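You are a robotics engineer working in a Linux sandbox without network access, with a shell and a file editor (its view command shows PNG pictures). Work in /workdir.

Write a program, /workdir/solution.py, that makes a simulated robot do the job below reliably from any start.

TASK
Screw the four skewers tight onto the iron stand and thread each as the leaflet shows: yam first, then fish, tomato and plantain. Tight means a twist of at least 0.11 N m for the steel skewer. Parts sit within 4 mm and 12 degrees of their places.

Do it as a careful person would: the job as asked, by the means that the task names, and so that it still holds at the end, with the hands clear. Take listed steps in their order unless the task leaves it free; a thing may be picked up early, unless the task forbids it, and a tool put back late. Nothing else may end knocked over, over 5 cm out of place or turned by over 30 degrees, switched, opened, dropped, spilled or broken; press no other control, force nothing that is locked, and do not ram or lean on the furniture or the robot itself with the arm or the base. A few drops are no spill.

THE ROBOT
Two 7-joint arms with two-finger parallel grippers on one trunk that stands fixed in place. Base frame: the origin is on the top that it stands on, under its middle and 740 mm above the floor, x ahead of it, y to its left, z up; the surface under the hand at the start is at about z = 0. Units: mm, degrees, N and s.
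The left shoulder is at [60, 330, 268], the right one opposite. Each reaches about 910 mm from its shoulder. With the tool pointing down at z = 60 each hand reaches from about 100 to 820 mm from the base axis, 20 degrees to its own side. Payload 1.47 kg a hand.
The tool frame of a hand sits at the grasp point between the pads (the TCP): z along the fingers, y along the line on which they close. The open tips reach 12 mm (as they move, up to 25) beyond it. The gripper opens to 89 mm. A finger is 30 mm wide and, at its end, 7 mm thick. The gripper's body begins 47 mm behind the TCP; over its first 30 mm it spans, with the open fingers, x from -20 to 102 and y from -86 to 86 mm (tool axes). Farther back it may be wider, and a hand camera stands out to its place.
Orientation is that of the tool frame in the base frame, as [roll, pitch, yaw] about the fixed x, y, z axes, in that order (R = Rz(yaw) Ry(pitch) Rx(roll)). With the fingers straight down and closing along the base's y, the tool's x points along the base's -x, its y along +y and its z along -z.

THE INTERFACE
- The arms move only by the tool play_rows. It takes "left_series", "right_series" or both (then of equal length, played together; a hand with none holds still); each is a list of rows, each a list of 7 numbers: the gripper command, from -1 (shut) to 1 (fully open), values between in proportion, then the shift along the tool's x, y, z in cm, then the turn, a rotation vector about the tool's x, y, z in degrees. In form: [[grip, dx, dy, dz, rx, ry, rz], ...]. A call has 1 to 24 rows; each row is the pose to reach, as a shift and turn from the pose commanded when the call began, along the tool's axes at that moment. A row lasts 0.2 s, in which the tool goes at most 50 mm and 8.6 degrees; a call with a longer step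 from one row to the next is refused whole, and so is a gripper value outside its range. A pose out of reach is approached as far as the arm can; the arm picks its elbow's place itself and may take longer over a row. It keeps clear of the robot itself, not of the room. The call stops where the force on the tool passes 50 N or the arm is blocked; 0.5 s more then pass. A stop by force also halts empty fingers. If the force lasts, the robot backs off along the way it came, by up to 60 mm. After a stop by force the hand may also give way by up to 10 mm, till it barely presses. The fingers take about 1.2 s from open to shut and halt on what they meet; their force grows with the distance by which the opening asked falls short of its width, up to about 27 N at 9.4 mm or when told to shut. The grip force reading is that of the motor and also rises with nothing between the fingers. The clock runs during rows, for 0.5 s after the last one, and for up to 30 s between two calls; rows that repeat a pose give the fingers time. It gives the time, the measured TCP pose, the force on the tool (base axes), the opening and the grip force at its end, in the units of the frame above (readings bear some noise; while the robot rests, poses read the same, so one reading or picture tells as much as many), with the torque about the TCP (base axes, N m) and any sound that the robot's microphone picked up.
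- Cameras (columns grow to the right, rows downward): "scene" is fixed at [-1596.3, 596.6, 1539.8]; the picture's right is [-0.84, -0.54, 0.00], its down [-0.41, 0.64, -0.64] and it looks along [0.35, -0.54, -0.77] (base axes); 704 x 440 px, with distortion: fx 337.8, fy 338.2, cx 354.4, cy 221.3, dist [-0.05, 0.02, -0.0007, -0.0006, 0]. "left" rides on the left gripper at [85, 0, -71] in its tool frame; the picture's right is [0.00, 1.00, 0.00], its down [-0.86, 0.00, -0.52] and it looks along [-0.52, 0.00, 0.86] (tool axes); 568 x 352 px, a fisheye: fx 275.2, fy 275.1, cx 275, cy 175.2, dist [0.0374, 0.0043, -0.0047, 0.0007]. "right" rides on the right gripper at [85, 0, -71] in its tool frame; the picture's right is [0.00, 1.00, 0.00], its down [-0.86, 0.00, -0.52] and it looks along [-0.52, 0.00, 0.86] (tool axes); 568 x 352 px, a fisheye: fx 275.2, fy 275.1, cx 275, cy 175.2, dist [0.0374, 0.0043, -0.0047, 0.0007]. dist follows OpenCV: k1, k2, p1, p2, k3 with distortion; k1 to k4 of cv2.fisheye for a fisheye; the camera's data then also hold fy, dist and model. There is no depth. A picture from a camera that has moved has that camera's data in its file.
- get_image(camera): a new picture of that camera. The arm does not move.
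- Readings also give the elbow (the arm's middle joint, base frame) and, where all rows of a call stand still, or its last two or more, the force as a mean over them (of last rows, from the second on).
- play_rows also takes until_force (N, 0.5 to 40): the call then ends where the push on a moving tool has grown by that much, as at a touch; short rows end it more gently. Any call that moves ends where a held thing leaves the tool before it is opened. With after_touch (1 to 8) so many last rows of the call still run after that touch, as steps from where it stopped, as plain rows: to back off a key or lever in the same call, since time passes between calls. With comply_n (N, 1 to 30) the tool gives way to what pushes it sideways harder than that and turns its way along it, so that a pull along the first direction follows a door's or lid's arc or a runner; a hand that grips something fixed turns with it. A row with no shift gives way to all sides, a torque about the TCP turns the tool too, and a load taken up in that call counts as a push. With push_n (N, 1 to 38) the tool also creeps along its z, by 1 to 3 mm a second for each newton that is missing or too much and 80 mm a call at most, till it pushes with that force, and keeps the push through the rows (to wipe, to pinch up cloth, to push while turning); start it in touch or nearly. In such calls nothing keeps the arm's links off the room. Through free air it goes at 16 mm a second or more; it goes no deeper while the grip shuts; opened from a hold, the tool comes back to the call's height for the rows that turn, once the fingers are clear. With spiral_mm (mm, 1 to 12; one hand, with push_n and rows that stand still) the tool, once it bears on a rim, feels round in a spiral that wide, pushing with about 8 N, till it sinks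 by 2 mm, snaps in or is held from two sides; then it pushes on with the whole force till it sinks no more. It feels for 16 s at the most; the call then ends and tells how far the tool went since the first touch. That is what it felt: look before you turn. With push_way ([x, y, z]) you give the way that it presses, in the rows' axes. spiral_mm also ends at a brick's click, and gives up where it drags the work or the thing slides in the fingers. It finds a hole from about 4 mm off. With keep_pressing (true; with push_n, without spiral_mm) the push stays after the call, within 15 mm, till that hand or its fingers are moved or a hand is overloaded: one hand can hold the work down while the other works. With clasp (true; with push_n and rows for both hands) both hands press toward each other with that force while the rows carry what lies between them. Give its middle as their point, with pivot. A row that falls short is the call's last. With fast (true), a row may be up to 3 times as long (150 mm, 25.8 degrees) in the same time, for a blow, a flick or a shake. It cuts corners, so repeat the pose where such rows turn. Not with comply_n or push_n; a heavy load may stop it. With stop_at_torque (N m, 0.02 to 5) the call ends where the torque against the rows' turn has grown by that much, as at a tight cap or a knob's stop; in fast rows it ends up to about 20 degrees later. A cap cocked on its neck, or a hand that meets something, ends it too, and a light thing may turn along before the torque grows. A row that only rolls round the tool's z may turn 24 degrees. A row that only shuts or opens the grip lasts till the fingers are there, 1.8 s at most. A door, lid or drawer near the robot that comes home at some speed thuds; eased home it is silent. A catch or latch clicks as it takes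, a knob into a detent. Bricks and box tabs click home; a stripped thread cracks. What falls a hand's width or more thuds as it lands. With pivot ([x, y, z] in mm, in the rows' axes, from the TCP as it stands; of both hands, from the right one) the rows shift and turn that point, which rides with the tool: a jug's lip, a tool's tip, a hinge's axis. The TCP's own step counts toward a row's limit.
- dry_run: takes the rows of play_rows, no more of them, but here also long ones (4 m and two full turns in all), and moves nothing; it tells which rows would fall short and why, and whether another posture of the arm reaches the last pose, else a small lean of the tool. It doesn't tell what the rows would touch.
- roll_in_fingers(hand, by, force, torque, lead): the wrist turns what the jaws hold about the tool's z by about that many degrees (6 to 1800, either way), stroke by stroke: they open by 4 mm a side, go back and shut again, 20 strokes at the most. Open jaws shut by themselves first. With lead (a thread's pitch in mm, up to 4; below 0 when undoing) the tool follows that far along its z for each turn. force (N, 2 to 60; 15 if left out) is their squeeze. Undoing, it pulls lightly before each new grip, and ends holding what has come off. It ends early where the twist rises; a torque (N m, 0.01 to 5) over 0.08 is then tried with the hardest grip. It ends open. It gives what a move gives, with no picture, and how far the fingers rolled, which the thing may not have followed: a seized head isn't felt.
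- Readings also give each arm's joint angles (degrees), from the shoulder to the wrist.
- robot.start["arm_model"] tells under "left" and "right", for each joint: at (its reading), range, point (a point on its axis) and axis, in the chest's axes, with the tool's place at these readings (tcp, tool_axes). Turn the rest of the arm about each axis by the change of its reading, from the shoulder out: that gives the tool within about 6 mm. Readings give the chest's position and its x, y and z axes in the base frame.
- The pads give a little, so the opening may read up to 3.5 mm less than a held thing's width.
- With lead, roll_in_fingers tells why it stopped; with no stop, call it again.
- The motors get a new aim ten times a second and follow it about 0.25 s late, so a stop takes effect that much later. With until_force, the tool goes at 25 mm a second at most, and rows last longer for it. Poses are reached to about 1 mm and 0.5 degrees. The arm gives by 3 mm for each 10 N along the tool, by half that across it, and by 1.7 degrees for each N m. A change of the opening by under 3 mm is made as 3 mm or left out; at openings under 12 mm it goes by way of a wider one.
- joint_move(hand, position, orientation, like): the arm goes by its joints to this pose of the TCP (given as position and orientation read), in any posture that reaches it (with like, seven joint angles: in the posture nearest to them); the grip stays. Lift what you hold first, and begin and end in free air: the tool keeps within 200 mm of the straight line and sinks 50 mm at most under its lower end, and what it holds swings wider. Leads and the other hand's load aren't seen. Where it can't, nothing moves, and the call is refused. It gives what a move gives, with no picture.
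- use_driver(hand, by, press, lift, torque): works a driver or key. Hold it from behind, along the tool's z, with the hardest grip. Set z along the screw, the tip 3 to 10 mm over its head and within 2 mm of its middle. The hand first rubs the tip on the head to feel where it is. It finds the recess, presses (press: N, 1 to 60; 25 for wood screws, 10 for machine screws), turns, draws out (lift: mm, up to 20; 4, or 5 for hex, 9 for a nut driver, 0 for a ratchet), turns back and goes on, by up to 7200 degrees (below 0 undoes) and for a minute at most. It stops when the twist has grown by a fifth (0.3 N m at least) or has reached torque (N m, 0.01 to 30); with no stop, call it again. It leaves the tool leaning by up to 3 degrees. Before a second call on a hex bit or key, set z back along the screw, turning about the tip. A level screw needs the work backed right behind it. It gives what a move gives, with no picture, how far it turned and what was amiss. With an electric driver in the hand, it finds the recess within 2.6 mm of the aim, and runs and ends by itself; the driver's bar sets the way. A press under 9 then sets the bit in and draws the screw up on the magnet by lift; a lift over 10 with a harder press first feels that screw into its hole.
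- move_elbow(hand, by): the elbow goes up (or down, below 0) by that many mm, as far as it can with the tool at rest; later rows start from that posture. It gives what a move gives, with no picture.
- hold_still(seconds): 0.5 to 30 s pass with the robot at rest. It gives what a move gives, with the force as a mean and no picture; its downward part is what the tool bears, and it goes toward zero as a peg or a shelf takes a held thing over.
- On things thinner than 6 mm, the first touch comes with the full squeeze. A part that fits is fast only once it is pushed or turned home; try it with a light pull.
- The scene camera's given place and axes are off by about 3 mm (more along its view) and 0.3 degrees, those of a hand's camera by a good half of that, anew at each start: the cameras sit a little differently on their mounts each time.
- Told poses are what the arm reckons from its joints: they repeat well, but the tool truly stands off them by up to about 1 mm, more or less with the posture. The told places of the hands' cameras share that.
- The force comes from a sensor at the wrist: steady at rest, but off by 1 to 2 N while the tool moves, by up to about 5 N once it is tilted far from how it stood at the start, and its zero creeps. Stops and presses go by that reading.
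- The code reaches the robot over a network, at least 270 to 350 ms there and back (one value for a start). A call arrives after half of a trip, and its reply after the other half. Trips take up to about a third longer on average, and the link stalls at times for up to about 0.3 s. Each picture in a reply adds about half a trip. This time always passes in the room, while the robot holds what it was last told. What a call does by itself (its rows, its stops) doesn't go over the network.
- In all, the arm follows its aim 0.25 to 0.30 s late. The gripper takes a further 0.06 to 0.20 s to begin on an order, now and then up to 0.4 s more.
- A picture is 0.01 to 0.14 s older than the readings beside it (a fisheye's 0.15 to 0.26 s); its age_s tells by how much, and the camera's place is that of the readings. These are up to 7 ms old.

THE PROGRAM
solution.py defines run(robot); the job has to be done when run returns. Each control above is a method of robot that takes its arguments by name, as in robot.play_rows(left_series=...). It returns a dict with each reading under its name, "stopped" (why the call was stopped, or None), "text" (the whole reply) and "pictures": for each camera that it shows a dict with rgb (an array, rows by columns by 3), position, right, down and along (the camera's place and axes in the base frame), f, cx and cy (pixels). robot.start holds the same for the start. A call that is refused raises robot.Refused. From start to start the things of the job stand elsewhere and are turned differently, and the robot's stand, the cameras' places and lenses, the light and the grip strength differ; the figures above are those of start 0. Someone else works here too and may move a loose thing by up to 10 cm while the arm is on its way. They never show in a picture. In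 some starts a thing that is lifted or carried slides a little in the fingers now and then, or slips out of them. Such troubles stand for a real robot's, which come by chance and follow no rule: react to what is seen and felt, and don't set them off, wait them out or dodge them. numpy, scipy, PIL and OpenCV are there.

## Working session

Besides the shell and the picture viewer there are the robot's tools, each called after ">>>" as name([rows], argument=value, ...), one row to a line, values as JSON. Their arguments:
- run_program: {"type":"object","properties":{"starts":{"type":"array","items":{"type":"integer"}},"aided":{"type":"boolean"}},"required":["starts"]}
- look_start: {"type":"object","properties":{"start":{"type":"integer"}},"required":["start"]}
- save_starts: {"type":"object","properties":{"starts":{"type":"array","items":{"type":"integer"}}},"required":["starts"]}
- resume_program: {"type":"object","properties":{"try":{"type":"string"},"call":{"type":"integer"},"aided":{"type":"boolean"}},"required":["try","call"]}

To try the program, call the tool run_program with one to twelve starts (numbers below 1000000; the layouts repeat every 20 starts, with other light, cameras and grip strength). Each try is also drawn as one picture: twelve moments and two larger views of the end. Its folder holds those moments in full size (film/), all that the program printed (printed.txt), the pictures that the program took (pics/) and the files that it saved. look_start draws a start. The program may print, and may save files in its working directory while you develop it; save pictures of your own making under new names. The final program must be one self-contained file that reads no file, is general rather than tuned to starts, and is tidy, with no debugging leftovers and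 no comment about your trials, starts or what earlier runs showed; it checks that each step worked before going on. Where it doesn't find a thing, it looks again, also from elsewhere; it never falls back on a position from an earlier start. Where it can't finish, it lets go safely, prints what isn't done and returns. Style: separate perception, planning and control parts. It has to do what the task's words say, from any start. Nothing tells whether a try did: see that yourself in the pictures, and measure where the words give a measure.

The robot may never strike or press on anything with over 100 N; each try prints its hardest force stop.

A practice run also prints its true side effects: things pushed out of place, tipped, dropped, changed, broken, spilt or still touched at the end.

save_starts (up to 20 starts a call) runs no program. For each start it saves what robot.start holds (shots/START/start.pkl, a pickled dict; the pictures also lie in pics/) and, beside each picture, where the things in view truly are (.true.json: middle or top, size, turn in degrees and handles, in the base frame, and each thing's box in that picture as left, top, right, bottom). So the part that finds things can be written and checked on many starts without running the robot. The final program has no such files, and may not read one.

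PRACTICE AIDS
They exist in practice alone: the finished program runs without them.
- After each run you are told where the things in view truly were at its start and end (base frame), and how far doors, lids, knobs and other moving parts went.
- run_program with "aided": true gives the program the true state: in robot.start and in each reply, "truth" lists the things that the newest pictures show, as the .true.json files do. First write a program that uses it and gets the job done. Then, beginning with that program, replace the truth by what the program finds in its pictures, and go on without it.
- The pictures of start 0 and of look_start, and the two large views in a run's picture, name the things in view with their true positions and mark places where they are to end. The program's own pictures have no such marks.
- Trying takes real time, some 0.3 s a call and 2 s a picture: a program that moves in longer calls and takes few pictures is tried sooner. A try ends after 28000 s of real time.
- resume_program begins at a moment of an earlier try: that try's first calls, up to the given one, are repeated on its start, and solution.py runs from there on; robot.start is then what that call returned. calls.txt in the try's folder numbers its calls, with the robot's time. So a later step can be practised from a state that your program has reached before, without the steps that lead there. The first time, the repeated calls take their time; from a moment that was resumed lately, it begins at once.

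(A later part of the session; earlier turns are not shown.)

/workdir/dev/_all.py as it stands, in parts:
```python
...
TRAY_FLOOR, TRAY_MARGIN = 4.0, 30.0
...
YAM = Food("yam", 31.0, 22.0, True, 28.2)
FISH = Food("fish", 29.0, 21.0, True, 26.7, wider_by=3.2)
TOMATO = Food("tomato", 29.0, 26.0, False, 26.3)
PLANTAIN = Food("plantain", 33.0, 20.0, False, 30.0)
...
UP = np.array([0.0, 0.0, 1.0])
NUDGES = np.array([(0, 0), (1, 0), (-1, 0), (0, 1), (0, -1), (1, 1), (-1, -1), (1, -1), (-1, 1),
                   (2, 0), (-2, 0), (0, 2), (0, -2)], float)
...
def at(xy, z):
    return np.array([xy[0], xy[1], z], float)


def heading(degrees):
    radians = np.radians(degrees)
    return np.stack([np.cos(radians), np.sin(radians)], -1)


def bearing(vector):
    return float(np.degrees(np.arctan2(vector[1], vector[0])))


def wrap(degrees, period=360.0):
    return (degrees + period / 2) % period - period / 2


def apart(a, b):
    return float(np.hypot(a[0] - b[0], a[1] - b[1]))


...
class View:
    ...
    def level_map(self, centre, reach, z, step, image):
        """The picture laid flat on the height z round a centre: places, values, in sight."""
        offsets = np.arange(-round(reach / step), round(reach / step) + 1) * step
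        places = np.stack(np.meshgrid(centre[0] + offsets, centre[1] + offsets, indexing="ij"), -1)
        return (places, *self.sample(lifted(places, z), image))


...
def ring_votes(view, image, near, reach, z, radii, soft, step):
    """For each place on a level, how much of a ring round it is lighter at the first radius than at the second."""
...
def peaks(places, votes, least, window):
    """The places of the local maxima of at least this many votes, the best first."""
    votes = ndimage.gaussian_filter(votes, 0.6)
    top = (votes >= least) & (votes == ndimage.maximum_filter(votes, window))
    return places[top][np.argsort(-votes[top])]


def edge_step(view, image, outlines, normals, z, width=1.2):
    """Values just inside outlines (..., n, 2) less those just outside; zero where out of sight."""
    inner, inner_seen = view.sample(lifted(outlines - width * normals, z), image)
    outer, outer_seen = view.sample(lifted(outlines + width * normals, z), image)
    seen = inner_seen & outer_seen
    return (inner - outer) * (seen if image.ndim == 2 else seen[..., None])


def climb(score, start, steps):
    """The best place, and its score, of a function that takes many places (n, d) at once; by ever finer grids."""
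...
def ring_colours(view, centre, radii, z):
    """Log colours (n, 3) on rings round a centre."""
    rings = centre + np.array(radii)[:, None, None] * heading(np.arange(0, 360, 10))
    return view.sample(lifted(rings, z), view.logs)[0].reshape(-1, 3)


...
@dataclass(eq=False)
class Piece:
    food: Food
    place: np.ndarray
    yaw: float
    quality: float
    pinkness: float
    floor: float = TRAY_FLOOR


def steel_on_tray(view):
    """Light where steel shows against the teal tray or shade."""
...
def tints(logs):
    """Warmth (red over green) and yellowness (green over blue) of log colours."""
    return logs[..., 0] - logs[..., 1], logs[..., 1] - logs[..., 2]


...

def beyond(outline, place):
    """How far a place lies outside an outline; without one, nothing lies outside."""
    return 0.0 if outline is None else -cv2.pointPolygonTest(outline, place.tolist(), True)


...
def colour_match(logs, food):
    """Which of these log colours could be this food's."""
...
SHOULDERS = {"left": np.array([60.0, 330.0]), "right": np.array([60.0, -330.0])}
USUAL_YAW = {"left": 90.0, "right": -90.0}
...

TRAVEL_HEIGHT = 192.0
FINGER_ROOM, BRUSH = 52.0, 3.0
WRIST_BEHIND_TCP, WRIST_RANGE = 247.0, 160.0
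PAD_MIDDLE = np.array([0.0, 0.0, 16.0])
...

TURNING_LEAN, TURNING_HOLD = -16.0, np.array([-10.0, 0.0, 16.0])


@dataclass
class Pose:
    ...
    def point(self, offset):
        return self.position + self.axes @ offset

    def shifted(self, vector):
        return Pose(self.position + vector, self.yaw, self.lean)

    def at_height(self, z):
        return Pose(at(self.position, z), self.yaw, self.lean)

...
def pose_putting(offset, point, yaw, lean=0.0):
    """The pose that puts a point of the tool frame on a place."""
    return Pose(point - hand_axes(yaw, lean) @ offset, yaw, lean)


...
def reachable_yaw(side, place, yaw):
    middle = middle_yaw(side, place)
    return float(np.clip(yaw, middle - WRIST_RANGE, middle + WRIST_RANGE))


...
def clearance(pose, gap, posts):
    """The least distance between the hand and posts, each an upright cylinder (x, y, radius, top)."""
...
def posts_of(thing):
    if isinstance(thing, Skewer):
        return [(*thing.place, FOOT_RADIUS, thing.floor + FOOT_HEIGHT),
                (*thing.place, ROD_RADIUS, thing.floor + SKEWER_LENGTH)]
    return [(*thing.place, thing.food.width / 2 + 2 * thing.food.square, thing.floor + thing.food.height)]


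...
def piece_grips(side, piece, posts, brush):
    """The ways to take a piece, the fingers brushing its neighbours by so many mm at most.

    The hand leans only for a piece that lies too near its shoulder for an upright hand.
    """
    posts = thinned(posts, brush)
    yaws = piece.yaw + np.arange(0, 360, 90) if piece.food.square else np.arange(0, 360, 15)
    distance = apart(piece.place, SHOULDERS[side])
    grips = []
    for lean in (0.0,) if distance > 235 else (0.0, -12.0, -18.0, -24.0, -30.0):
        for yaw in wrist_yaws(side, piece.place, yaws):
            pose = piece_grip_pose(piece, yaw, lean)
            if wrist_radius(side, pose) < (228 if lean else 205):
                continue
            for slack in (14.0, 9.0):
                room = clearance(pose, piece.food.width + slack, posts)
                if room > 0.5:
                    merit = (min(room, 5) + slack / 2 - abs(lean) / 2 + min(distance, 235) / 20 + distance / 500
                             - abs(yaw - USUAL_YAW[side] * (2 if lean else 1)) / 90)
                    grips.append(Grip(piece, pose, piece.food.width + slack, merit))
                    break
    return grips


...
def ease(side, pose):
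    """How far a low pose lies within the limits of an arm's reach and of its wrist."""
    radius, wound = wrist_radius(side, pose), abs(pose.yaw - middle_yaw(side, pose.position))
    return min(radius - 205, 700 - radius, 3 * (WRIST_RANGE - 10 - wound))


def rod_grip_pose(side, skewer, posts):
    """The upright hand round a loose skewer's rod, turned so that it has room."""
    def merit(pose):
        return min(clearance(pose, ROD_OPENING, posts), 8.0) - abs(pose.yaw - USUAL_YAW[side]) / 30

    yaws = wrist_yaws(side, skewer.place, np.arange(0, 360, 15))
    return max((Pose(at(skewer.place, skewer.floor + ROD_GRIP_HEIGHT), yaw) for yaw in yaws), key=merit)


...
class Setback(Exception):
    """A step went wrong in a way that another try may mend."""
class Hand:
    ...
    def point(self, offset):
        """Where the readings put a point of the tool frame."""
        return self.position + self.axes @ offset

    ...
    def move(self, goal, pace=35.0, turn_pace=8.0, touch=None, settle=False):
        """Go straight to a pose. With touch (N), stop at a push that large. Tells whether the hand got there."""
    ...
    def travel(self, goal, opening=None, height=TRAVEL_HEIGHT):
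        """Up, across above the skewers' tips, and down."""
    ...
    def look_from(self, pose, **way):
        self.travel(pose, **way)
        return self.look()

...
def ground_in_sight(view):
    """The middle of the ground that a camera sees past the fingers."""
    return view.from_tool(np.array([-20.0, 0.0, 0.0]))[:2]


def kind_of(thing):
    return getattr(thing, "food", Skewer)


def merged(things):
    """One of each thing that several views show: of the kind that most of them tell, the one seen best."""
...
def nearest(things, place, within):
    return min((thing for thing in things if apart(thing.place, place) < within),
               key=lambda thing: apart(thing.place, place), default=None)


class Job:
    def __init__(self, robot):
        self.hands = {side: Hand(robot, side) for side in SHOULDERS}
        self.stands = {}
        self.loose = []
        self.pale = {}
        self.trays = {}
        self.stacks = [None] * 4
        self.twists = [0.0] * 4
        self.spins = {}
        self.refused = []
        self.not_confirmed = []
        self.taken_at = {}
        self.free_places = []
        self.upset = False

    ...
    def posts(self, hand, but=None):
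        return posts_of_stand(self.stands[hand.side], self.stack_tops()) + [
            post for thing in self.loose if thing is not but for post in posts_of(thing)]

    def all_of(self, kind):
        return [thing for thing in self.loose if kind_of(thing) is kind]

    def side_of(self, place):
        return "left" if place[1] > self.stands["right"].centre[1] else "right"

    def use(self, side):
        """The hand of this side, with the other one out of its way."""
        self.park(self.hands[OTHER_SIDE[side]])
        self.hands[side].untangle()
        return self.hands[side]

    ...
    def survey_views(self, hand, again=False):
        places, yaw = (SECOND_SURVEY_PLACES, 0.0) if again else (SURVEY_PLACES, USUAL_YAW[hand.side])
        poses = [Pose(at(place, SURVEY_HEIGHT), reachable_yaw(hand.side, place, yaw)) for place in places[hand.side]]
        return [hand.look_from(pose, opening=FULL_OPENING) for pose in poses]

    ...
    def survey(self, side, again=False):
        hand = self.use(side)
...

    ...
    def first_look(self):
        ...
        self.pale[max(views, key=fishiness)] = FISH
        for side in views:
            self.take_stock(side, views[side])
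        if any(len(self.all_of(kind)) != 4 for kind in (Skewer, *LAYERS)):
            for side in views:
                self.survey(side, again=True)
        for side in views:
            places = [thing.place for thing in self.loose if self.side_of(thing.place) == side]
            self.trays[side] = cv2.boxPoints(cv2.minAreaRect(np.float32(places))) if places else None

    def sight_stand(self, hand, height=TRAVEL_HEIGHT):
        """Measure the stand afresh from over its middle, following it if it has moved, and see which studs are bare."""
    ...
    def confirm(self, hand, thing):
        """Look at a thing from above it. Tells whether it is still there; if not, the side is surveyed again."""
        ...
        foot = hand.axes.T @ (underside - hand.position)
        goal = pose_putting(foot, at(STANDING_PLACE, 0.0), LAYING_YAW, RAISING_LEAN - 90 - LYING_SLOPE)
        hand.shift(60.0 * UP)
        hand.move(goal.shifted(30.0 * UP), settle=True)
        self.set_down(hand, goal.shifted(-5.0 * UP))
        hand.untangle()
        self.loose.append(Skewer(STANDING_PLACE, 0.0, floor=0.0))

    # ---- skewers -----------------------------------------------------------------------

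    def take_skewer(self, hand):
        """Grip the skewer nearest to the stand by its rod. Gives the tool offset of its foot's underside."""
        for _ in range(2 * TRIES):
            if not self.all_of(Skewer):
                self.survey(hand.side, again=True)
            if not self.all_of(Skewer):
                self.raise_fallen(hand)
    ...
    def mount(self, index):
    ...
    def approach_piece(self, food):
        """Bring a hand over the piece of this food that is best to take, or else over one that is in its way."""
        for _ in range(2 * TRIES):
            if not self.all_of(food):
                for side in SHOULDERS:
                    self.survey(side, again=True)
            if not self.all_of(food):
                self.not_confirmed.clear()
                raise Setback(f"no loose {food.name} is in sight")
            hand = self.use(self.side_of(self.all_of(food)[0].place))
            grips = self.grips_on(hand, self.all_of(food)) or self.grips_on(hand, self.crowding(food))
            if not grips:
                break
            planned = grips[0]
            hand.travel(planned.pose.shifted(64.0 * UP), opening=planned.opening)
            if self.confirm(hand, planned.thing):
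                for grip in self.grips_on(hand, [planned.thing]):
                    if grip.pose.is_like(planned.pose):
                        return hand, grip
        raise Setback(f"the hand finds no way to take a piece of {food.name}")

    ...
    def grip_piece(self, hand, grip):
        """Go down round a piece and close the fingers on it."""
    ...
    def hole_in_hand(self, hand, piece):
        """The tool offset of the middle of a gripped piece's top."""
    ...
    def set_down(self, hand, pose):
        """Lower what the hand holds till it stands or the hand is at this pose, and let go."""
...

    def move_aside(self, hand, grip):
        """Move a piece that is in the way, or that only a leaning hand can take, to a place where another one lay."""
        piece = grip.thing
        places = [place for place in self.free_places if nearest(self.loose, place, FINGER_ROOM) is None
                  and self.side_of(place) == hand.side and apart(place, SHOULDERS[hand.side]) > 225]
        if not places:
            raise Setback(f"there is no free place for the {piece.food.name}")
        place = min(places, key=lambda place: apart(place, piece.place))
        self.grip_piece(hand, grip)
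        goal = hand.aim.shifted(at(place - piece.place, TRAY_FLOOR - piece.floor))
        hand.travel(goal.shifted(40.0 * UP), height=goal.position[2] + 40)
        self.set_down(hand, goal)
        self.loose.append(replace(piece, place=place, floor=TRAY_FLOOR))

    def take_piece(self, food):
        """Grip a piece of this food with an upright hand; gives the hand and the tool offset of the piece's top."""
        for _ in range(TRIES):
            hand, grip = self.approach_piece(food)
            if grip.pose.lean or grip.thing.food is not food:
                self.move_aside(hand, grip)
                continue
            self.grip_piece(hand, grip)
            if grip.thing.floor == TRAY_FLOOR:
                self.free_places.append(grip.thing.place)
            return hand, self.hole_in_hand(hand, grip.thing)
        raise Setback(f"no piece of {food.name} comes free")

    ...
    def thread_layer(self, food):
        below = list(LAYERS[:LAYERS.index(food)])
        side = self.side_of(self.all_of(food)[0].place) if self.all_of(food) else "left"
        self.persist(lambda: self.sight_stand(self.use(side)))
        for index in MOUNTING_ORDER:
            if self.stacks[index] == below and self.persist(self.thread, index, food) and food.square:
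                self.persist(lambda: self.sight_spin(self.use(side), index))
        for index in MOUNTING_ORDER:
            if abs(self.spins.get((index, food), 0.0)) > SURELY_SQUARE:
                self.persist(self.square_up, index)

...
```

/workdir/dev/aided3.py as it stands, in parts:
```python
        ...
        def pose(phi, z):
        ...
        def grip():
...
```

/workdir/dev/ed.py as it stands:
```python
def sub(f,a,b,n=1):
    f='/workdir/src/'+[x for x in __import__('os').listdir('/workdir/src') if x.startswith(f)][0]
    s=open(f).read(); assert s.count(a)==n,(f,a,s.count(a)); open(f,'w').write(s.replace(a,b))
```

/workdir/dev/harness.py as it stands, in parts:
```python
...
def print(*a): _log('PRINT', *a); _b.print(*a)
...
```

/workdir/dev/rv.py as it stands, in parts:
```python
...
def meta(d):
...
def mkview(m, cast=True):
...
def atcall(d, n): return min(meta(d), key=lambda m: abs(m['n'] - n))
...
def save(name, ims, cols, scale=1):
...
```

View /workdir/pics/b.png

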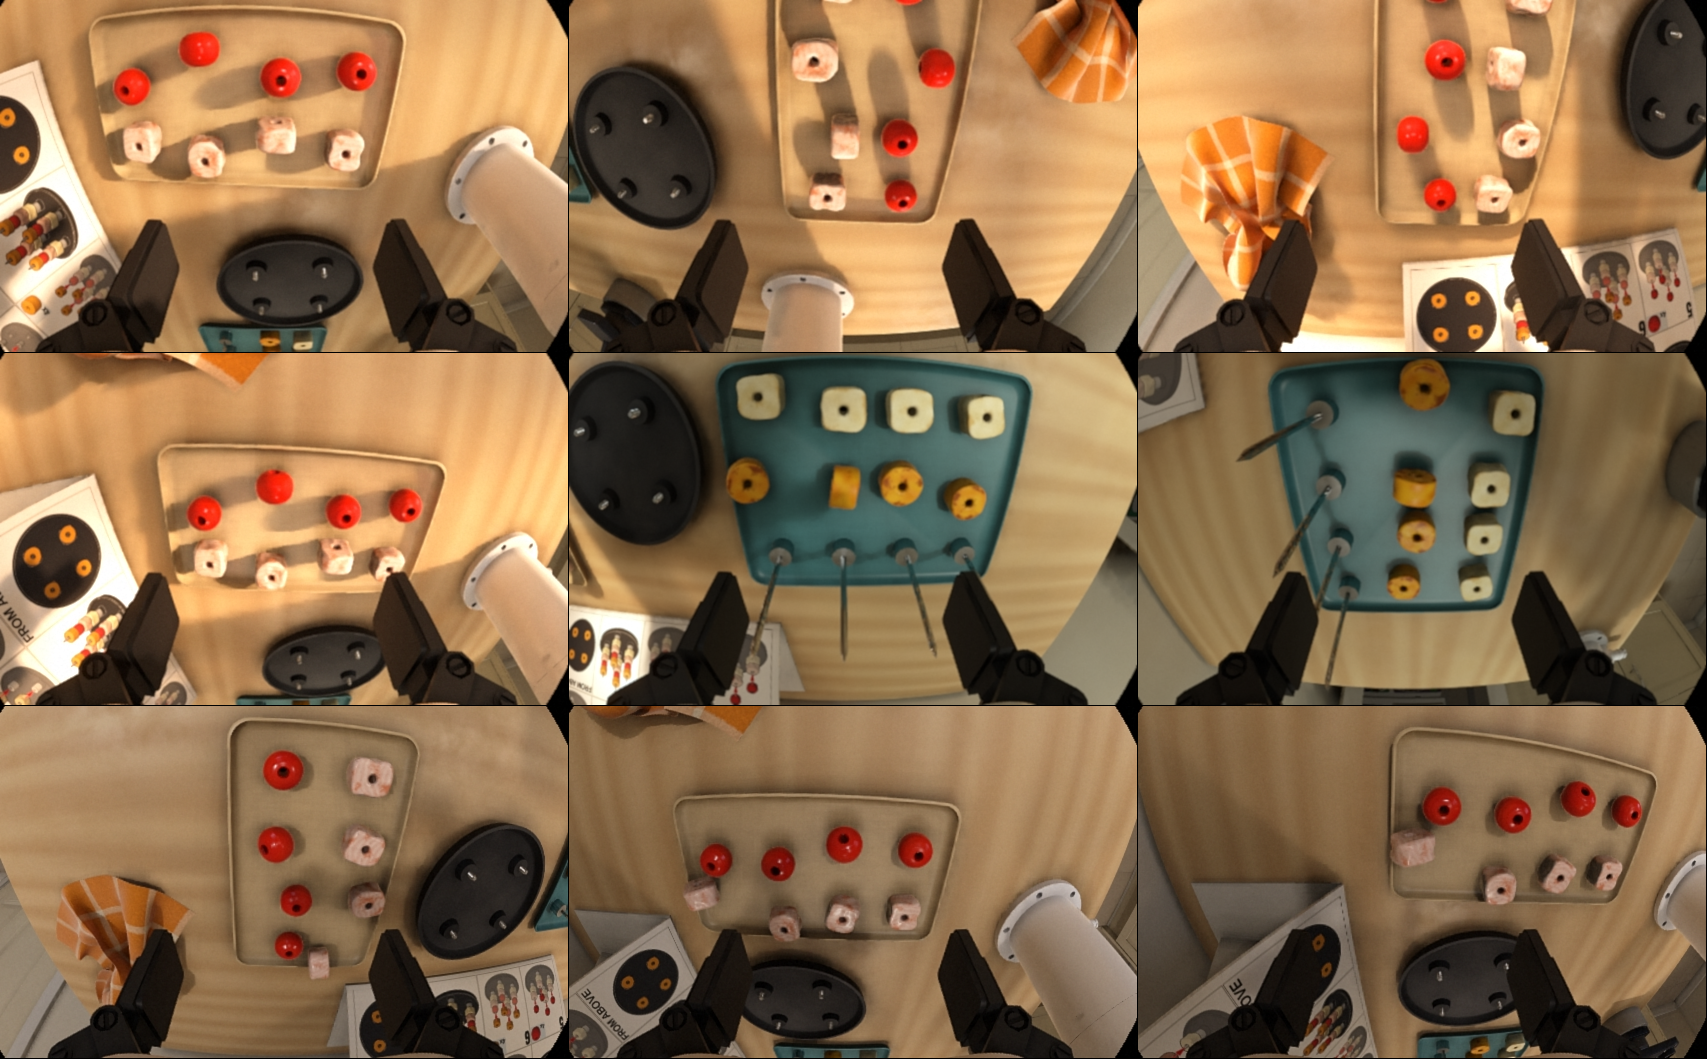

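View /workdir/pics/a.png

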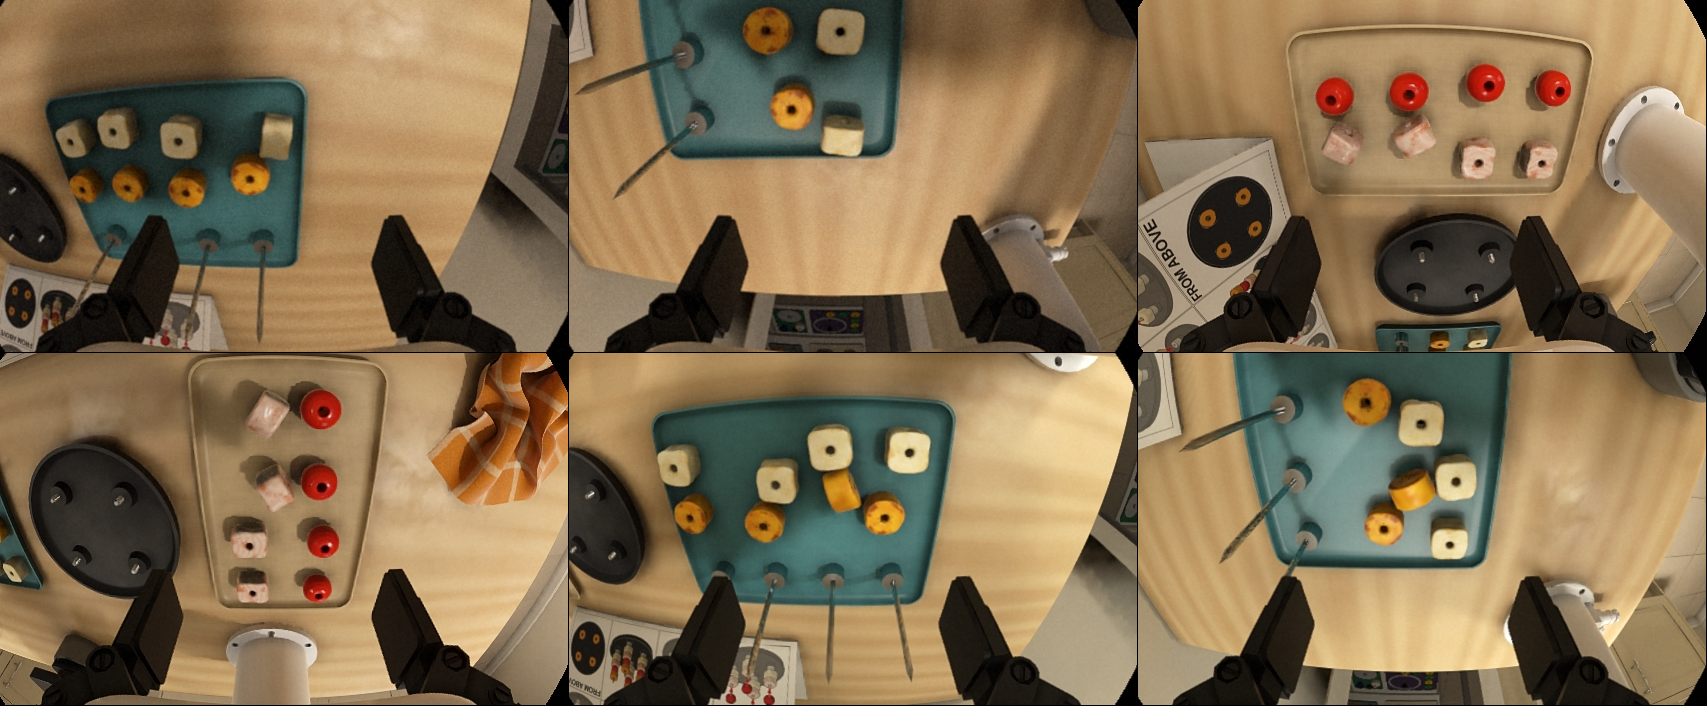

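```bash
cd /workdir; cat > /tmp/e.py <<'EOF'
from ed import sub
sub('p3', '''class Piece:
    food: Food
    place: np.ndarray
    yaw: float
    quality: float
    pinkness: float
    floor: float = TRAY_FLOOR
''', '''class Piece:
    """The hole of a tipped piece is tilted from the upright, away from the heading of its yaw."""
    food: Food
    place: np.ndarray
    yaw: float
    quality: float
    pinkness: float = 0.0
    floor: float = TRAY_FLOOR
    tilt: float = 0.0
''')
sub('p3', '''def beyond(outline, place):''', '''def flesh(view, food):
    """Light where a food shows against its tray."""
    warmth, yellowness = tints(view.logs)
    return {FISH: 4 * (warmth - yellowness), PLANTAIN: yellowness}.get(food, warmth)


def tipped_outline(food, yaws):
    """Points and outward normals (yaws, n, 2) round a piece on its side, as seen from above."""
    rays = heading(np.arange(0, 360, 7.5))
    flat = food.height / 2 / np.maximum(np.abs(rays[:, 0]), 1e-6)
    round_or_long = (food.width + food.wider_by / 2) / 2 / (1.0 if food is TOMATO else np.abs(rays[:, 1]) + 1e-6)
    angles = np.arange(0, 360, 7.5) + yaws
    return np.minimum(flat, round_or_long)[:, None] * heading(angles), heading(angles)


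def fit_tipped(view, image, food, near):
    """The piece on its side that best fits a patch of its colour."""
    z = TRAY_FLOOR + (food.width - 6 if food.square else food.width / 2)

    def steps(poses):
        points, normals = tipped_outline(food, poses[:, 2:])
        return edge_step(view, image, poses[:, None, :2] + points, normals, z, 1.5)

    def score(poses):
        return np.tanh(steps(poses) / 0.8).mean(1)

    poses = np.array([(*near + 2.0 * nudge, yaw) for nudge in NUDGES for yaw in range(0, 180, 10)])
    best, quality = climb(score, poses[np.argmax(score(poses))], [0.8, 0.8, 4.0])
    piece = Piece(food, best[:2], best[2], quality, tilt=90.0)
    if food is TOMATO:  # It also comes to rest half way over, and then shows its hole.
        places, votes = ring_votes(view, view.red, piece.place, 11.0, z + 9, (4.5, 1.0), 0.4, 0.75)
        for hole in peaks(places, votes, 0.75, 9)[:1]:
            piece.yaw = bearing(piece.place - hole)
            piece.tilt = float(np.degrees(np.arcsin(min(2 * apart(hole, piece.place) / food.height, 1.0))))
    return piece


def find_tipped(view, food, near, reach):
    """The patches of a food's colour and size, each taken for a piece that has tipped over."""
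    image, z = flesh(view, food), TRAY_FLOOR + 20.0
    places, votes = ring_votes(view, image, near, reach, z, (7.0, 22.0), 0.4, 1.5)
    found = [fit_tipped(view, image, food, guess) for guess in peaks(places, votes, 0.5, 15)
             if np.mean(colour_match(ring_colours(view, guess, [3.0, 6.0, 9.0], z), food)) > 0.5]
    return [piece for piece in found if piece.quality > 0.2]


def beyond(outline, place):''')
sub('p4', '''TURNING_LEAN, TURNING_HOLD = -16.0, np.array([-10.0, 0.0, 16.0])
''', '''TURNING_LEAN, TURNING_HOLD = -16.0, np.array([-10.0, 0.0, 16.0])
RIGHTING_LEAN = 52.0
''')
sub('p4', '''    return [(*thing.place, thing.food.width / 2 + 2 * thing.food.square, thing.floor + thing.food.height)]''',
'''    food = thing.food
    return [(*thing.place, food.width / 2 + 2 * food.square, thing.floor + (food.width if thing.tilt else food.height))]''')
sub('p4', '''    yaws = piece.yaw + np.arange(0, 360, 90) if piece.food.square else np.arange(0, 360, 15)
''', '''    if piece.tilt:
        yaws = piece.yaw + np.arange(0, 360, 180 if piece.tilt > 75 else 360)
    else:
        yaws = piece.yaw + np.arange(0, 360, 90 if piece.food.square else 15)
''')
sub('p4', '''def rod_grip_pose(side, skewer, posts):''', '''def righting_pose(side, grip, places, posts):
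    """The hand leans away from the stand and so turns a tipped piece till it falls flat of itself when let go."""
    lean, middle = min(grip.pose.lean + grip.thing.tilt, RIGHTING_LEAN), np.mean(places, 0)

    def merit(pose):
        room = min(clearance(pose, grip.opening, posts), 8.0)
        return room + min(ease(side, pose), 80.0) / 8 - apart(pose.point(PAD_MIDDLE), middle) / 30

    return max((pose_putting(PAD_MIDDLE, at(place, TRAY_FLOOR + 18.0), share * USUAL_YAW[side], lean)
                for place in places for share in (1.0, 0.8, 0.6)), key=merit)


def rod_grip_pose(side, skewer, posts):''')
sub('p6', '''        self.trays = {}
''', '''        self.trays = {}
        self.homes = {}
''')
sub('p6', '''            self.trays[side] = cv2.boxPoints(cv2.minAreaRect(np.float32(places))) if places else None
''', '''            self.trays[side] = cv2.boxPoints(cv2.minAreaRect(np.float32(places))) if places else None
        self.homes = {kind_of(thing): self.side_of(thing.place) for thing in self.loose}
''')
sub('p6', '''    # ---- skewers ------''', '''    # ---- a piece of food that has tipped over --------------------------------------------

    def tipped_in(self, view, food, near, reach):
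        return [piece for piece in find_tipped(view, food, near, reach)
                if beyond(self.trays[self.homes[food]], piece.place) < 60 and not nearest(self.loose, piece.place, 18)]

    def find_tipped(self, food):
        """Look over the food's tray for a piece that doesn't lie flat, and then at that from straight above."""
        if food in self.homes:
            hand = self.use(self.homes[food])
            views = self.survey_views(hand)
            found = [piece for view in views for piece in self.tipped_in(view, food, ground_in_sight(view), 220)]
            for guess in merged(found)[:3]:
                view = hand.look_from(overhead_pose(hand.side, guess.place, hand.mount.place))
                for piece in merged(self.tipped_in(view, food, guess.place, 15)):
                    print(f"A piece of {food.name} has tipped over; laying it flat again.")
                    return piece
        self.not_confirmed.clear()
        raise Setback(f"no loose {food.name} is in sight")

    def lay_flat(self, hand, grip):
        places = self.vacant_places(hand) + [grip.thing.place]
        goal = righting_pose(hand.side, grip, places, self.posts(hand, but=grip.thing))
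        self.grip_piece(hand, grip)
        hand.travel(goal.shifted(30.0 * UP))
        self.set_down(hand, goal)
        hand.move(Pose(hand.aim.position, hand.aim.yaw))
        self.survey(hand.side)

    # ---- skewers ------''')
sub('p4', '''def righting_pose(''', '''def overhead_pose(side, place, camera):
    """The hand with its camera straight over a place, and itself on the far side from its shoulder."""
    yaw = reachable_yaw(side, place, bearing(place - SHOULDERS[side]))
    return pose_putting(camera, at(place, 0.0), yaw).at_height(LOOKING_HEIGHT)


def righting_pose(''')
sub('p4', '''TRAVEL_HEIGHT = 192.0
''', '''TRAVEL_HEIGHT, LOOKING_HEIGHT = 192.0, 170.0
''')
sub('p6', '''            if not self.all_of(food):
                self.not_confirmed.clear()
                raise Setback(f"no loose {food.name} is in sight")
''', '''            if not self.all_of(food):
                self.loose.append(self.find_tipped(food))
''')
sub('p6', '''            if self.confirm(hand, planned.thing):
''', '''            if planned.thing.tilt or self.confirm(hand, planned.thing):
''')
sub('p6', '''    def move_aside(self, hand, grip):''', '''    def vacant_places(self, hand):
        """Where pieces lay that are gone, within an upright hand's reach."""
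        return [place for place in self.free_places if nearest(self.loose, place, FINGER_ROOM) is None
                and self.side_of(place) == hand.side and apart(place, SHOULDERS[hand.side]) > 225]

    def move_aside(self, hand, grip):''')
sub('p6', '''        piece = grip.thing
        places = [place for place in self.free_places if nearest(self.loose, place, FINGER_ROOM) is None
                  and self.side_of(place) == hand.side and apart(place, SHOULDERS[hand.side]) > 225]
''', '''        piece, places = grip.thing, self.vacant_places(hand)
''')
sub('p6', '''            if grip.pose.lean or grip.thing.food is not food:
                self.move_aside(hand, grip)
                continue
            self.grip_piece(hand, grip)
            if grip.thing.floor == TRAY_FLOOR:
                self.free_places.append(grip.thing.place)
            return hand, self.hole_in_hand(hand, grip.thing)
''', '''            if grip.thing.tilt:
                self.lay_flat(hand, grip)
            elif grip.pose.lean or grip.thing.food is not food:
                self.move_aside(hand, grip)
            else:
                self.grip_piece(hand, grip)
                if grip.thing.floor == TRAY_FLOOR:
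                    self.free_places.append(grip.thing.place)
                return hand, self.hole_in_hand(hand, grip.thing)
''')
sub('p6', '''        side = self.side_of(self.all_of(food)[0].place) if self.all_of(food) else "left"
''', '''        side = self.homes.get(food, "left")
''')
EOF
cd dev; PYTHONPATH=. python3 /tmp/e.py; cd ..; cat > dev/tp1.py <<'EOF'
import sys; sys.path.insert(0,'/workdir/dev')
from rv import *
NAMES = {'yam': YAM, 'fis': FISH, 'che': TOMATO, 'pla': PLANTAIN}
ims = []
for d in sys.argv[1:]:
  for m in meta(d):
    if m['tag'] not in ('close', 'survey_views', 'find_tipped'): continue
    T = [t for t in m['truth'] if t['name'][:3] in NAMES and 15 < (t['tilt'] or 0) < 165 and apart(t['centre'], m['p']) < 170]
    if not T: continue
    v = mkview(m)
    for t in T:
        food = NAMES[t['name'][:3]]; c = np.array(t['centre'][:2])
        F = [p for p in find_tipped(v, food, ground_in_sight(v), 220)]
        others = [np.array(k['centre'][:2]) for k in m['truth'] if k['name'][:3] in NAMES]
        false = [p for p in F if min(apart(p.place, o) for o in others) > 18]
        p = nearest(F, c, 14)
        print(d[-3:], m['n'], m['tag'][:5], food.name, 'tilt', t['tilt'], 'off-nadir %3.0f' % apart(v.place, c), None if p is None else 'err %s yaw %.0f tilt %.0f q %.2f' % (p.place - c, wrap(p.yaw + 90 - t['yaw'], 180), p.tilt, p.quality), 'FALSE' * bool(false), [(f.place.round().tolist(), round(f.quality, 2)) for f in false] or '')
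EOF
python3 dev/tp1.py 067_start570 067_start571 067_start572
```

```text
570 125 surve fish tilt 90 off-nadir  80 err [2.2  0.84] yaw -85 tilt 90 q 0.30 FALSE [([435.0, -547.0], 0.33), ([544.0, -406.0], 0.35), ([433.0, -578.0], 0.48)]
570 125 surve tomato tilt 90 off-nadir 145 err [ 0.1  -1.18] yaw -30 tilt 90 q 0.71  
570 127 surve fish tilt 90 off-nadir 196 err [ 2.28 10.44] yaw 32 tilt 90 q 0.25 FALSE [([545.0, -408.0], 0.35), ([547.0, -201.0], 0.27)]
570 131 surve fish tilt 90 off-nadir  65 err [4.21 3.05] yaw -81 tilt 90 q 0.27 FALSE [([393.0, -565.0], 0.41), ([436.0, -588.0], 0.41), ([432.0, -638.0], 0.29), ([464.0, -562.0], 0.35), ([432.0, -549.0], 0.37), ([478.0, -653.0], 0.27), ([413.0, -644.0], 0.37)]
570 131 surve tomato tilt 90 off-nadir 115 err [ 0.19 -0.88] yaw -2 tilt 90 q 0.73  
570 134 surve fish tilt 90 off-nadir 121 err [4.26 1.58] yaw -78 tilt 90 q 0.26 FALSE [([434.0, -546.0], 0.35)]
570 134 surve tomato tilt 90 off-nadir 205 err [ 0.21 -1.82] yaw -29 tilt 90 q 0.69  
570 136 surve fish tilt 90 off-nadir 194 err [-3.49 12.12] yaw -46 tilt 90 q 0.20  
570 138 surve fish tilt 90 off-nadir 104 err [ 2.45 -0.06] yaw -85 tilt 90 q 0.30 FALSE [([598.0, -274.0], 0.41), ([550.0, -406.0], 0.34), ([575.0, -374.0], 0.22), ([592.0, -394.0], 0.21)]
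570 138 surve tomato tilt 90 off-nadir 186 err [ 0.08 -1.71] yaw -71 tilt 90 q 0.71  
570 144 close fish tilt 90 off-nadir  84 err [ 2.53 -2.46] yaw 85 tilt 90 q 0.39 FALSE [([510.0, -447.0], 0.24)]
570 144 close tomato tilt 90 off-nadir  56 err [ 0.14 -0.42] yaw 3 tilt 90 q 0.83  
570 147 close fish tilt 90 off-nadir  83 err [-2.65 -0.7 ] yaw 3 tilt 90 q 0.36  
570 147 close tomato tilt 90 off-nadir  73 err [ 0.25 -1.47] yaw 18 tilt 90 q 0.84  
570 149 close fish tilt 90 off-nadir  84 err [2.46 0.41] yaw -80 tilt 90 q 0.30  
570 149 close tomato tilt 90 off-nadir 160 err [ 0.39 -1.4 ] yaw -78 tilt 90 q 0.64  
570 152 close fish tilt 90 off-nadir  74 err [ 3.26 -2.3 ] yaw 84 tilt 90 q 0.38 FALSE [([392.0, -566.0], 0.38), ([412.0, -645.0], 0.38), ([433.0, -635.0], 0.34), ([546.0, -413.0], 0.22), ([582.0, -435.0], 0.3), ([578.0, -395.0], 0.38), ([585.0, -355.0], 0.22)]
570 152 close tomato tilt 90 off-nadir  85 err [ 0.15 -0.78] yaw 2 tilt 90 q 0.80  
570 154 close fish tilt 90 off-nadir 160 None FALSE [([542.0, -411.0], 0.31), ([582.0, -420.0], 0.34), ([522.0, -459.0], 0.22), ([572.0, -384.0], 0.36)]
570 154 close tomato tilt 90 off-nadir  84 err [-0.07 -0.05] yaw -88 tilt 90 q 0.83  
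570 156 close fish tilt 90 off-nadir 153 err [11.17 -5.52] yaw -1 tilt 90 q 0.28 FALSE [([439.0, -584.0], 0.47), ([434.0, -613.0], 0.55), ([404.0, -639.0], 0.41)]
570 156 close tomato tilt 90 off-nadir  84 err [-0.3  -0.89] yaw 3 tilt 90 q 0.78  
570 158 close fish tilt 90 off-nadir  57 err [ 5.88 -0.86] yaw 13 tilt 90 q 0.29 FALSE [([543.0, -412.0], 0.28), ([432.0, -578.0], 0.43), ([430.0, -548.0], 0.35), ([575.0, -444.0], 0.27)]
570 158 close tomato tilt 90 off-nadir  84 err [ 0.19 -1.5 ] yaw 15 tilt 90 q 0.79  
570 239 surve plantain tilt 90 off-nadir  41 None  
570 241 surve plantain tilt 90 off-nadir  91 err [-0.01  1.12] yaw -1 tilt 90 q 0.52 FALSE [([317.0, -40.0], 0.45)]
570 247 surve plantain tilt 90 off-nadir 157 err [ 0.36 -1.92] yaw -3 tilt 90 q 0.61 FALSE [([312.0, -36.0], 0.38)]
570 249 surve plantain tilt 90 off-nadir 141 err [ 0.3  -0.25] yaw 5 tilt 90 q 0.61 FALSE [([312.0, -45.0], 0.46)]
570 251 surve plantain tilt 90 off-nadir  49 err [-0.24 -1.9 ] yaw -1 tilt 90 q 0.68 FALSE [([318.0, -40.0], 0.45)]
570 255 close plantain tilt 90 off-nadir  83 err [0.34 0.01] yaw 2 tilt 90 q 0.76 FALSE [([312.0, -35.0], 0.44)]
570 257 close plantain tilt 90 off-nadir  84 err [-1.32 -2.58] yaw -7 tilt 90 q 0.48 FALSE [([312.0, -37.0], 0.51)]
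570 259 close plantain tilt 90 off-nadir  84 err [-1.46 -0.83] yaw 1 tilt 90 q 0.78 FALSE [([314.0, -40.0], 0.36)]
570 261 close plantain tilt 90 off-nadir  84 err [-1.09 -4.95] yaw 1 tilt 90 q 0.61 FALSE [([311.0, -39.0], 0.34)]
571 93 surve tomato tilt 46 off-nadir 136 err [-0.41 -0.24] yaw -3 tilt 90 q 0.81  
571 93 surve fish tilt 90 off-nadir 140 err [-2.87 -2.25] yaw -10 tilt 90 q 0.40 FALSE [([357.0, -578.0], 0.32), ([392.0, -563.0], 0.45), ([430.0, -547.0], 0.34), ([431.0, -577.0], 0.41), ([529.0, -288.0], 0.31), ([390.0, -613.0], 0.31), ([413.0, -608.0], 0.33), ([507.0, -332.0], 0.23)]
571 95 surve tomato tilt 46 off-nadir 255 err [-0.51 -0.19] yaw 6 tilt 90 q 0.71  
571 95 surve fish tilt 90 off-nadir 235 err [ 4.18 -0.85] yaw 78 tilt 90 q 0.24 FALSE [([534.0, -289.0], 0.33), ([424.0, -244.0], 0.21), ([538.0, -168.0], 0.22)]
571 99 surve tomato tilt 46 off-nadir  63 err [ 0.01 -0.28] yaw -77 tilt 39 q 0.84  
571 99 surve fish tilt 90 off-nadir 196 err [ 2.74 -0.16] yaw -1 tilt 90 q 0.43 FALSE [([484.0, -592.0], 0.42), ([461.0, -567.0], 0.37), ([522.0, -675.0], 0.53), ([445.0, -584.0], 0.32), ([436.0, -620.0], 0.34), ([374.0, -663.0], 0.27), ([477.0, -652.0], 0.3), ([412.0, -672.0], 0.22), ([426.0, -546.0], 0.37), ([375.0, -618.0], 0.32), ([533.0, -282.0], 0.24)]
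571 102 surve tomato tilt 46 off-nadir 161 err [-0.44 -0.32] yaw -88 tilt 90 q 0.81  
571 102 surve fish tilt 90 off-nadir 252 err [ 3.13 -2.6 ] yaw -6 tilt 90 q 0.32 FALSE [([459.0, -565.0], 0.32)]
571 106 surve tomato tilt 46 off-nadir 158 err [-0.24 -0.26] yaw 9 tilt 90 q 0.82  
571 106 surve fish tilt 90 off-nadir 198 err [ 1.48 -2.92] yaw -8 tilt 90 q 0.31 FALSE [([529.0, -288.0], 0.29), ([558.0, -323.0], 0.22), ([571.0, -90.0], 0.22), ([590.0, -326.0], 0.28), ([596.0, -287.0], 0.3), ([563.0, -281.0], 0.26)]
571 111 close tomato tilt 46 off-nadir  89 err [ 0.31 -0.26] yaw -82 tilt 40 q 0.86  
571 111 close fish tilt 90 off-nadir 230 err [6.56 0.93] yaw 4 tilt 90 q 0.43 FALSE [([354.0, -588.0], 0.33), ([373.0, -616.0], 0.28), ([410.0, -646.0], 0.29), ([374.0, -650.0], 0.22)]
571 114 close tomato tilt 46 off-nadir  89 err [-0.23  0.51] yaw -77 tilt 44 q 0.87  
571 114 close fish tilt 90 off-nadir 191 err [3.22 4.28] yaw 10 tilt 90 q 0.32 FALSE [([303.0, -264.0], 0.2), ([363.0, -298.0], 0.21)]
571 116 close tomato tilt 46 off-nadir  88 err [-0.34  0.02] yaw -77 tilt 39 q 0.78  
571 116 close fish tilt 90 off-nadir  66 None FALSE [([395.0, -565.0], 0.43), ([361.0, -582.0], 0.35), ([393.0, -618.0], 0.25), ([386.0, -650.0], 0.27)]
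571 118 close tomato tilt 46 off-nadir  88 err [-0.3  -0.75] yaw 9 tilt 90 q 0.87  
571 118 close fish tilt 90 off-nadir 143 err [ 3.06 -2.25] yaw -6 tilt 90 q 0.42 FALSE [([351.0, -573.0], 0.29), ([499.0, -334.0], 0.25), ([386.0, -610.0], 0.27)]
571 122 close tomato tilt 46 off-nadir 143 err [-0.6   0.74] yaw -77 tilt 39 q 0.70  
571 122 close fish tilt 90 off-nadir  89 err [-1.24  3.56] yaw -1 tilt 90 q 0.36 FALSE [([508.0, -344.0], 0.2)]
571 124 close tomato tilt 46 off-nadir 229 err [3.59 1.01] yaw 80 tilt 49 q 0.54  
571 124 close fish tilt 90 off-nadir  88 err [-1.4   0.18] yaw 1 tilt 90 q 0.51 FALSE [([457.0, -593.0], 0.41), ([435.0, -558.0], 0.38), ([517.0, -333.0], 0.21), ([408.0, -610.0], 0.32), ([538.0, -237.0], 0.33), ([537.0, -222.0], 0.31), ([425.0, -259.0], 0.22), ([403.0, -274.0], 0.2)]
571 126 close tomato tilt 46 off-nadir 191 err [-2.22 -1.44] yaw -44 tilt 90 q 0.66  
571 126 close fish tilt 90 off-nadir  89 err [6.13 1.6 ] yaw 82 tilt 90 q 0.31 FALSE [([483.0, -608.0], 0.48), ([455.0, -579.0], 0.45), ([429.0, -544.0], 0.33), ([511.0, -573.0], 0.26), ([362.0, -572.0], 0.22), ([401.0, -609.0], 0.35), ([585.0, -323.0], 0.26), ([513.0, -332.0], 0.23), ([564.0, -318.0], 0.28), ([581.0, -285.0], 0.38)]
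571 205 surve yam tilt 90 off-nadir 110 None  
571 207 surve yam tilt 90 off-nadir 229 None  
571 211 surve yam tilt 90 off-nadir 115 None FALSE [([250.0, 50.0], 0.21)]
571 213 surve yam tilt 90 off-nadir  90 err [ 5.71 -0.79] yaw 85 tilt 90 q 0.23  
571 217 surve yam tilt 90 off-nadir 106 None  
571 221 close yam tilt 90 off-nadir  84 err [-5.39  1.23] yaw 0 tilt 90 q 0.31  
571 223 close yam tilt 90 off-nadir  84 None  
571 225 close yam tilt 90 off-nadir  83 err [6.49 0.27] yaw 1 tilt 90 q 0.29  
571 227 close yam tilt 90 off-nadir  83 err [-0.18 -1.39] yaw 1 tilt 90 q 0.29  
572 105 surve fish tilt 90 off-nadir  35 err [0.64 0.14] yaw 2 tilt 90 q 0.48 FALSE [([383.0, -563.0], 0.47), ([382.0, -530.0], 0.45), ([341.0, -599.0], 0.23), ([426.0, -569.0], 0.39), ([327.0, -609.0], 0.21), ([431.0, -544.0], 0.35), ([448.0, -319.0], 0.23), ([494.0, -297.0], 0.25)]
572 105 surve fish tilt 90 off-nadir  47 err [-1.24  0.46] yaw 0 tilt 90 q 0.52 FALSE [([383.0, -563.0], 0.47), ([382.0, -530.0], 0.45), ([341.0, -599.0], 0.23), ([426.0, -569.0], 0.39), ([327.0, -609.0], 0.21), ([431.0, -544.0], 0.35), ([448.0, -319.0], 0.23), ([494.0, -297.0], 0.25)]
572 107 surve fish tilt 90 off-nadir 151 None FALSE [([376.0, -496.0], 0.34), ([489.0, -315.0], 0.28), ([476.0, -278.0], 0.34), ([496.0, -254.0], 0.3)]
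572 107 surve fish tilt 90 off-nadir 149 None FALSE [([376.0, -496.0], 0.34), ([489.0, -315.0], 0.28), ([476.0, -278.0], 0.34), ([496.0, -254.0], 0.3)]
572 111 surve fish tilt 90 off-nadir 101 None FALSE [([463.0, -618.0], 0.5), ([444.0, -561.0], 0.4), ([332.0, -609.0], 0.31), ([435.0, -540.0], 0.43), ([424.0, -595.0], 0.4), ([487.0, -627.0], 0.29), ([412.0, -520.0], 0.31), ([438.0, -321.0], 0.2), ([517.0, -284.0], 0.2)]
572 111 surve fish tilt 90 off-nadir 148 err [-0.02 -1.54] yaw -70 tilt 90 q 0.36 FALSE [([463.0, -618.0], 0.5), ([444.0, -561.0], 0.4), ([332.0, -609.0], 0.31), ([435.0, -540.0], 0.43), ([424.0, -595.0], 0.4), ([487.0, -627.0], 0.29), ([412.0, -520.0], 0.31), ([438.0, -321.0], 0.2), ([517.0, -284.0], 0.2)]
572 113 surve fish tilt 90 off-nadir 110 err [-0.2  -1.68] yaw -5 tilt 90 q 0.43 FALSE [([509.0, -158.0], 0.52), ([439.0, -319.0], 0.2)]
572 113 surve fish tilt 90 off-nadir 167 err [0.74 1.22] yaw 2 tilt 90 q 0.30 FALSE [([509.0, -158.0], 0.52), ([439.0, -319.0], 0.2)]
572 115 surve fish tilt 90 off-nadir 163 err [-5.05  5.8 ] yaw -1 tilt 90 q 0.27 FALSE [([487.0, -273.0], 0.33), ([193.0, -34.0], 0.2)]
572 115 surve fish tilt 90 off-nadir 205 err [-8.66  4.8 ] yaw -2 tilt 90 q 0.36 FALSE [([487.0, -273.0], 0.33), ([193.0, -34.0], 0.2)]
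572 117 surve fish tilt 90 off-nadir  63 err [-1.57  1.72] yaw 9 tilt 90 q 0.27 FALSE [([548.0, -277.0], 0.22), ([549.0, -128.0], 0.51), ([508.0, -304.0], 0.24), ([518.0, -269.0], 0.37), ([439.0, -312.0], 0.21), ([485.0, -271.0], 0.32), ([510.0, -229.0], 0.24), ([462.0, -274.0], 0.22)]
572 117 surve fish tilt 90 off-nadir 103 err [-1.34  0.36] yaw -1 tilt 90 q 0.47 FALSE [([548.0, -277.0], 0.22), ([549.0, -128.0], 0.51), ([508.0, -304.0], 0.24), ([518.0, -269.0], 0.37), ([439.0, -312.0], 0.21), ([485.0, -271.0], 0.32), ([510.0, -229.0], 0.24), ([462.0, -274.0], 0.22)]
572 123 close fish tilt 90 off-nadir  85 err [-1.61  1.91] yaw 1 tilt 90 q 0.36 FALSE [([438.0, -325.0], 0.27), ([528.0, -270.0], 0.21), ([518.0, -204.0], 0.23), ([476.0, -260.0], 0.35), ([488.0, -253.0], 0.35), ([324.0, -219.0], 0.21)]
572 123 close fish tilt 90 off-nadir 108 err [-5.34 -0.34] yaw -88 tilt 90 q 0.31 FALSE [([438.0, -325.0], 0.27), ([528.0, -270.0], 0.21), ([518.0, -204.0], 0.23), ([476.0, -260.0], 0.35), ([488.0, -253.0], 0.35), ([324.0, -219.0], 0.21)]
572 125 close fish tilt 90 off-nadir  85 err [1.13 0.16] yaw -9 tilt 90 q 0.39 FALSE [([401.0, -531.0], 0.35), ([310.0, -524.0], 0.26), ([329.0, -215.0], 0.24), ([317.0, -226.0], 0.26)]
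572 125 close fish tilt 90 off-nadir  28 err [-0.44 -0.04] yaw -1 tilt 90 q 0.55 FALSE [([401.0, -531.0], 0.35), ([310.0, -524.0], 0.26), ([329.0, -215.0], 0.24), ([317.0, -226.0], 0.26)]
572 127 close fish tilt 90 off-nadir  85 err [-1.59  5.09] yaw 8 tilt 90 q 0.21 FALSE [([385.0, -494.0], 0.33), ([395.0, -533.0], 0.28), ([468.0, -277.0], 0.26), ([443.0, -315.0], 0.22)]
572 127 close fish tilt 90 off-nadir  98 err [-0.43 -0.35] yaw 3 tilt 90 q 0.34 FALSE [([385.0, -494.0], 0.33), ([395.0, -533.0], 0.28), ([468.0, -277.0], 0.26), ([443.0, -315.0], 0.22)]
572 131 close fish tilt 90 off-nadir  99 err [-0.94 -2.05] yaw 78 tilt 90 q 0.39 FALSE [([444.0, -324.0], 0.24), ([547.0, -228.0], 0.22), ([317.0, -226.0], 0.21)]
572 131 close fish tilt 90 off-nadir  86 err [ 0.97 -2.12] yaw -84 tilt 90 q 0.37 FALSE [([444.0, -324.0], 0.24), ([547.0, -228.0], 0.22), ([317.0, -226.0], 0.21)]
572 133 close fish tilt 90 off-nadir 143 err [-2.72  0.75] yaw -3 tilt 90 q 0.33 FALSE [([383.0, -511.0], 0.42), ([453.0, -315.0], 0.23), ([326.0, -224.0], 0.24)]
572 133 close fish tilt 90 off-nadir  85 err [-2.05 -0.96] yaw -1 tilt 90 q 0.43 FALSE [([383.0, -511.0], 0.42), ([453.0, -315.0], 0.23), ([326.0, -224.0], 0.24)]
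572 135 close fish tilt 90 off-nadir 107 None FALSE [([405.0, -530.0], 0.47), ([377.0, -503.0], 0.34), ([436.0, -561.0], 0.31), ([550.0, -307.0], 0.26), ([449.0, -316.0], 0.2), ([497.0, -298.0], 0.31), ([552.0, -264.0], 0.31), ([500.0, -259.0], 0.3)]
572 135 close fish tilt 90 off-nadir  85 err [-2.32  2.96] yaw 83 tilt 90 q 0.26 FALSE [([405.0, -530.0], 0.47), ([377.0, -503.0], 0.34), ([436.0, -561.0], 0.31), ([550.0, -307.0], 0.26), ([449.0, -316.0], 0.2), ([497.0, -298.0], 0.31), ([552.0, -264.0], 0.31), ([500.0, -259.0], 0.3)]
572 209 surve plantain tilt 90 off-nadir 121 err [-3.5   1.91] yaw -0 tilt 90 q 0.56  
572 211 surve plantain tilt 90 off-nadir 227 err [-5.12  6.66] yaw 1 tilt 90 q 0.42 FALSE [([253.0, 11.0], 0.4), ([549.0, -68.0], 0.21)]
572 216 surve plantain tilt 90 off-nadir 112 err [-0.95  2.03] yaw -6 tilt 90 q 0.46 FALSE [([256.0, 30.0], 0.36)]
572 218 surve plantain tilt 90 off-nadir  59 err [-0.91 -1.57] yaw -1 tilt 90 q 0.63 FALSE [([252.0, 16.0], 0.42)]
572 220 surve plantain tilt 90 off-nadir 169 err [-6.61 -5.41] yaw 68 tilt 90 q 0.29 FALSE [([252.0, 11.0], 0.46), ([252.0, 11.0], 0.46), ([254.0, 20.0], 0.44), ([255.0, 20.0], 0.43), ([255.0, 10.0], 0.43), ([252.0, 12.0], 0.46), ([251.0, 13.0], 0.44), ([251.0, 12.0], 0.45), ([250.0, 163.0], 0.28)]
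572 222 surve plantain tilt 90 off-nadir  99 None FALSE [([263.0, 14.0], 0.42)]
572 226 close plantain tilt 90 off-nadir  85 err [ 0.82 -1.46] yaw -2 tilt 90 q 0.67 FALSE [([249.0, 21.0], 0.41)]
572 228 close plantain tilt 90 off-nadir  84 err [-1.99  3.76] yaw 8 tilt 90 q 0.60  
572 230 close plantain tilt 90 off-nadir  84 err [-1.06  1.86] yaw -3 tilt 90 q 0.66 FALSE [([264.0, 21.0], 0.37)]
572 232 close plantain tilt 90 off-nadir  84 err [ 0.48 -4.34] yaw 3 tilt 90 q 0.58 FALSE [([257.0, 23.0], 0.32), ([257.0, 11.0], 0.35), ([258.0, 34.0], 0.32)]
```

```bash
cd /workdir; cat > dev/tp2.py <<'EOF'
import sys; sys.path.insert(0,'/workdir/dev')
from rv import *
ims = []
for d, n, c, food in [('067_start570',147,(304,-381),FISH),('067_start570',125,(304,-381),FISH),('067_start571',124,(439,-389),FISH),('067_start572',125,(368,-329),FISH),('067_start572',105,(340,-329),FISH),('066_start558',482,(435,-360),FISH),('067_start571',221,(264,165),YAM),('067_start571',205,(264,165),YAM)]:
    v = mkview(atcall(d, n))
    L = lambda im: v.level_map(np.array(c), 45, 28., 0.5, im)[1]
    w, y = tints(v.logs)
    N = lambda a, s: np.clip(128 + (a - np.median(a)) * s, 0, 255)
    ims += [L(v.rgb), N(L(w - y), 500), N(L(-y), 400), N(L(v.red), 200), N(L(w), 400 if food is FISH else 120)]
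save('a.png', ims, 10)
EOF
python3 dev/tp2.py
```

```text
(no output)
```

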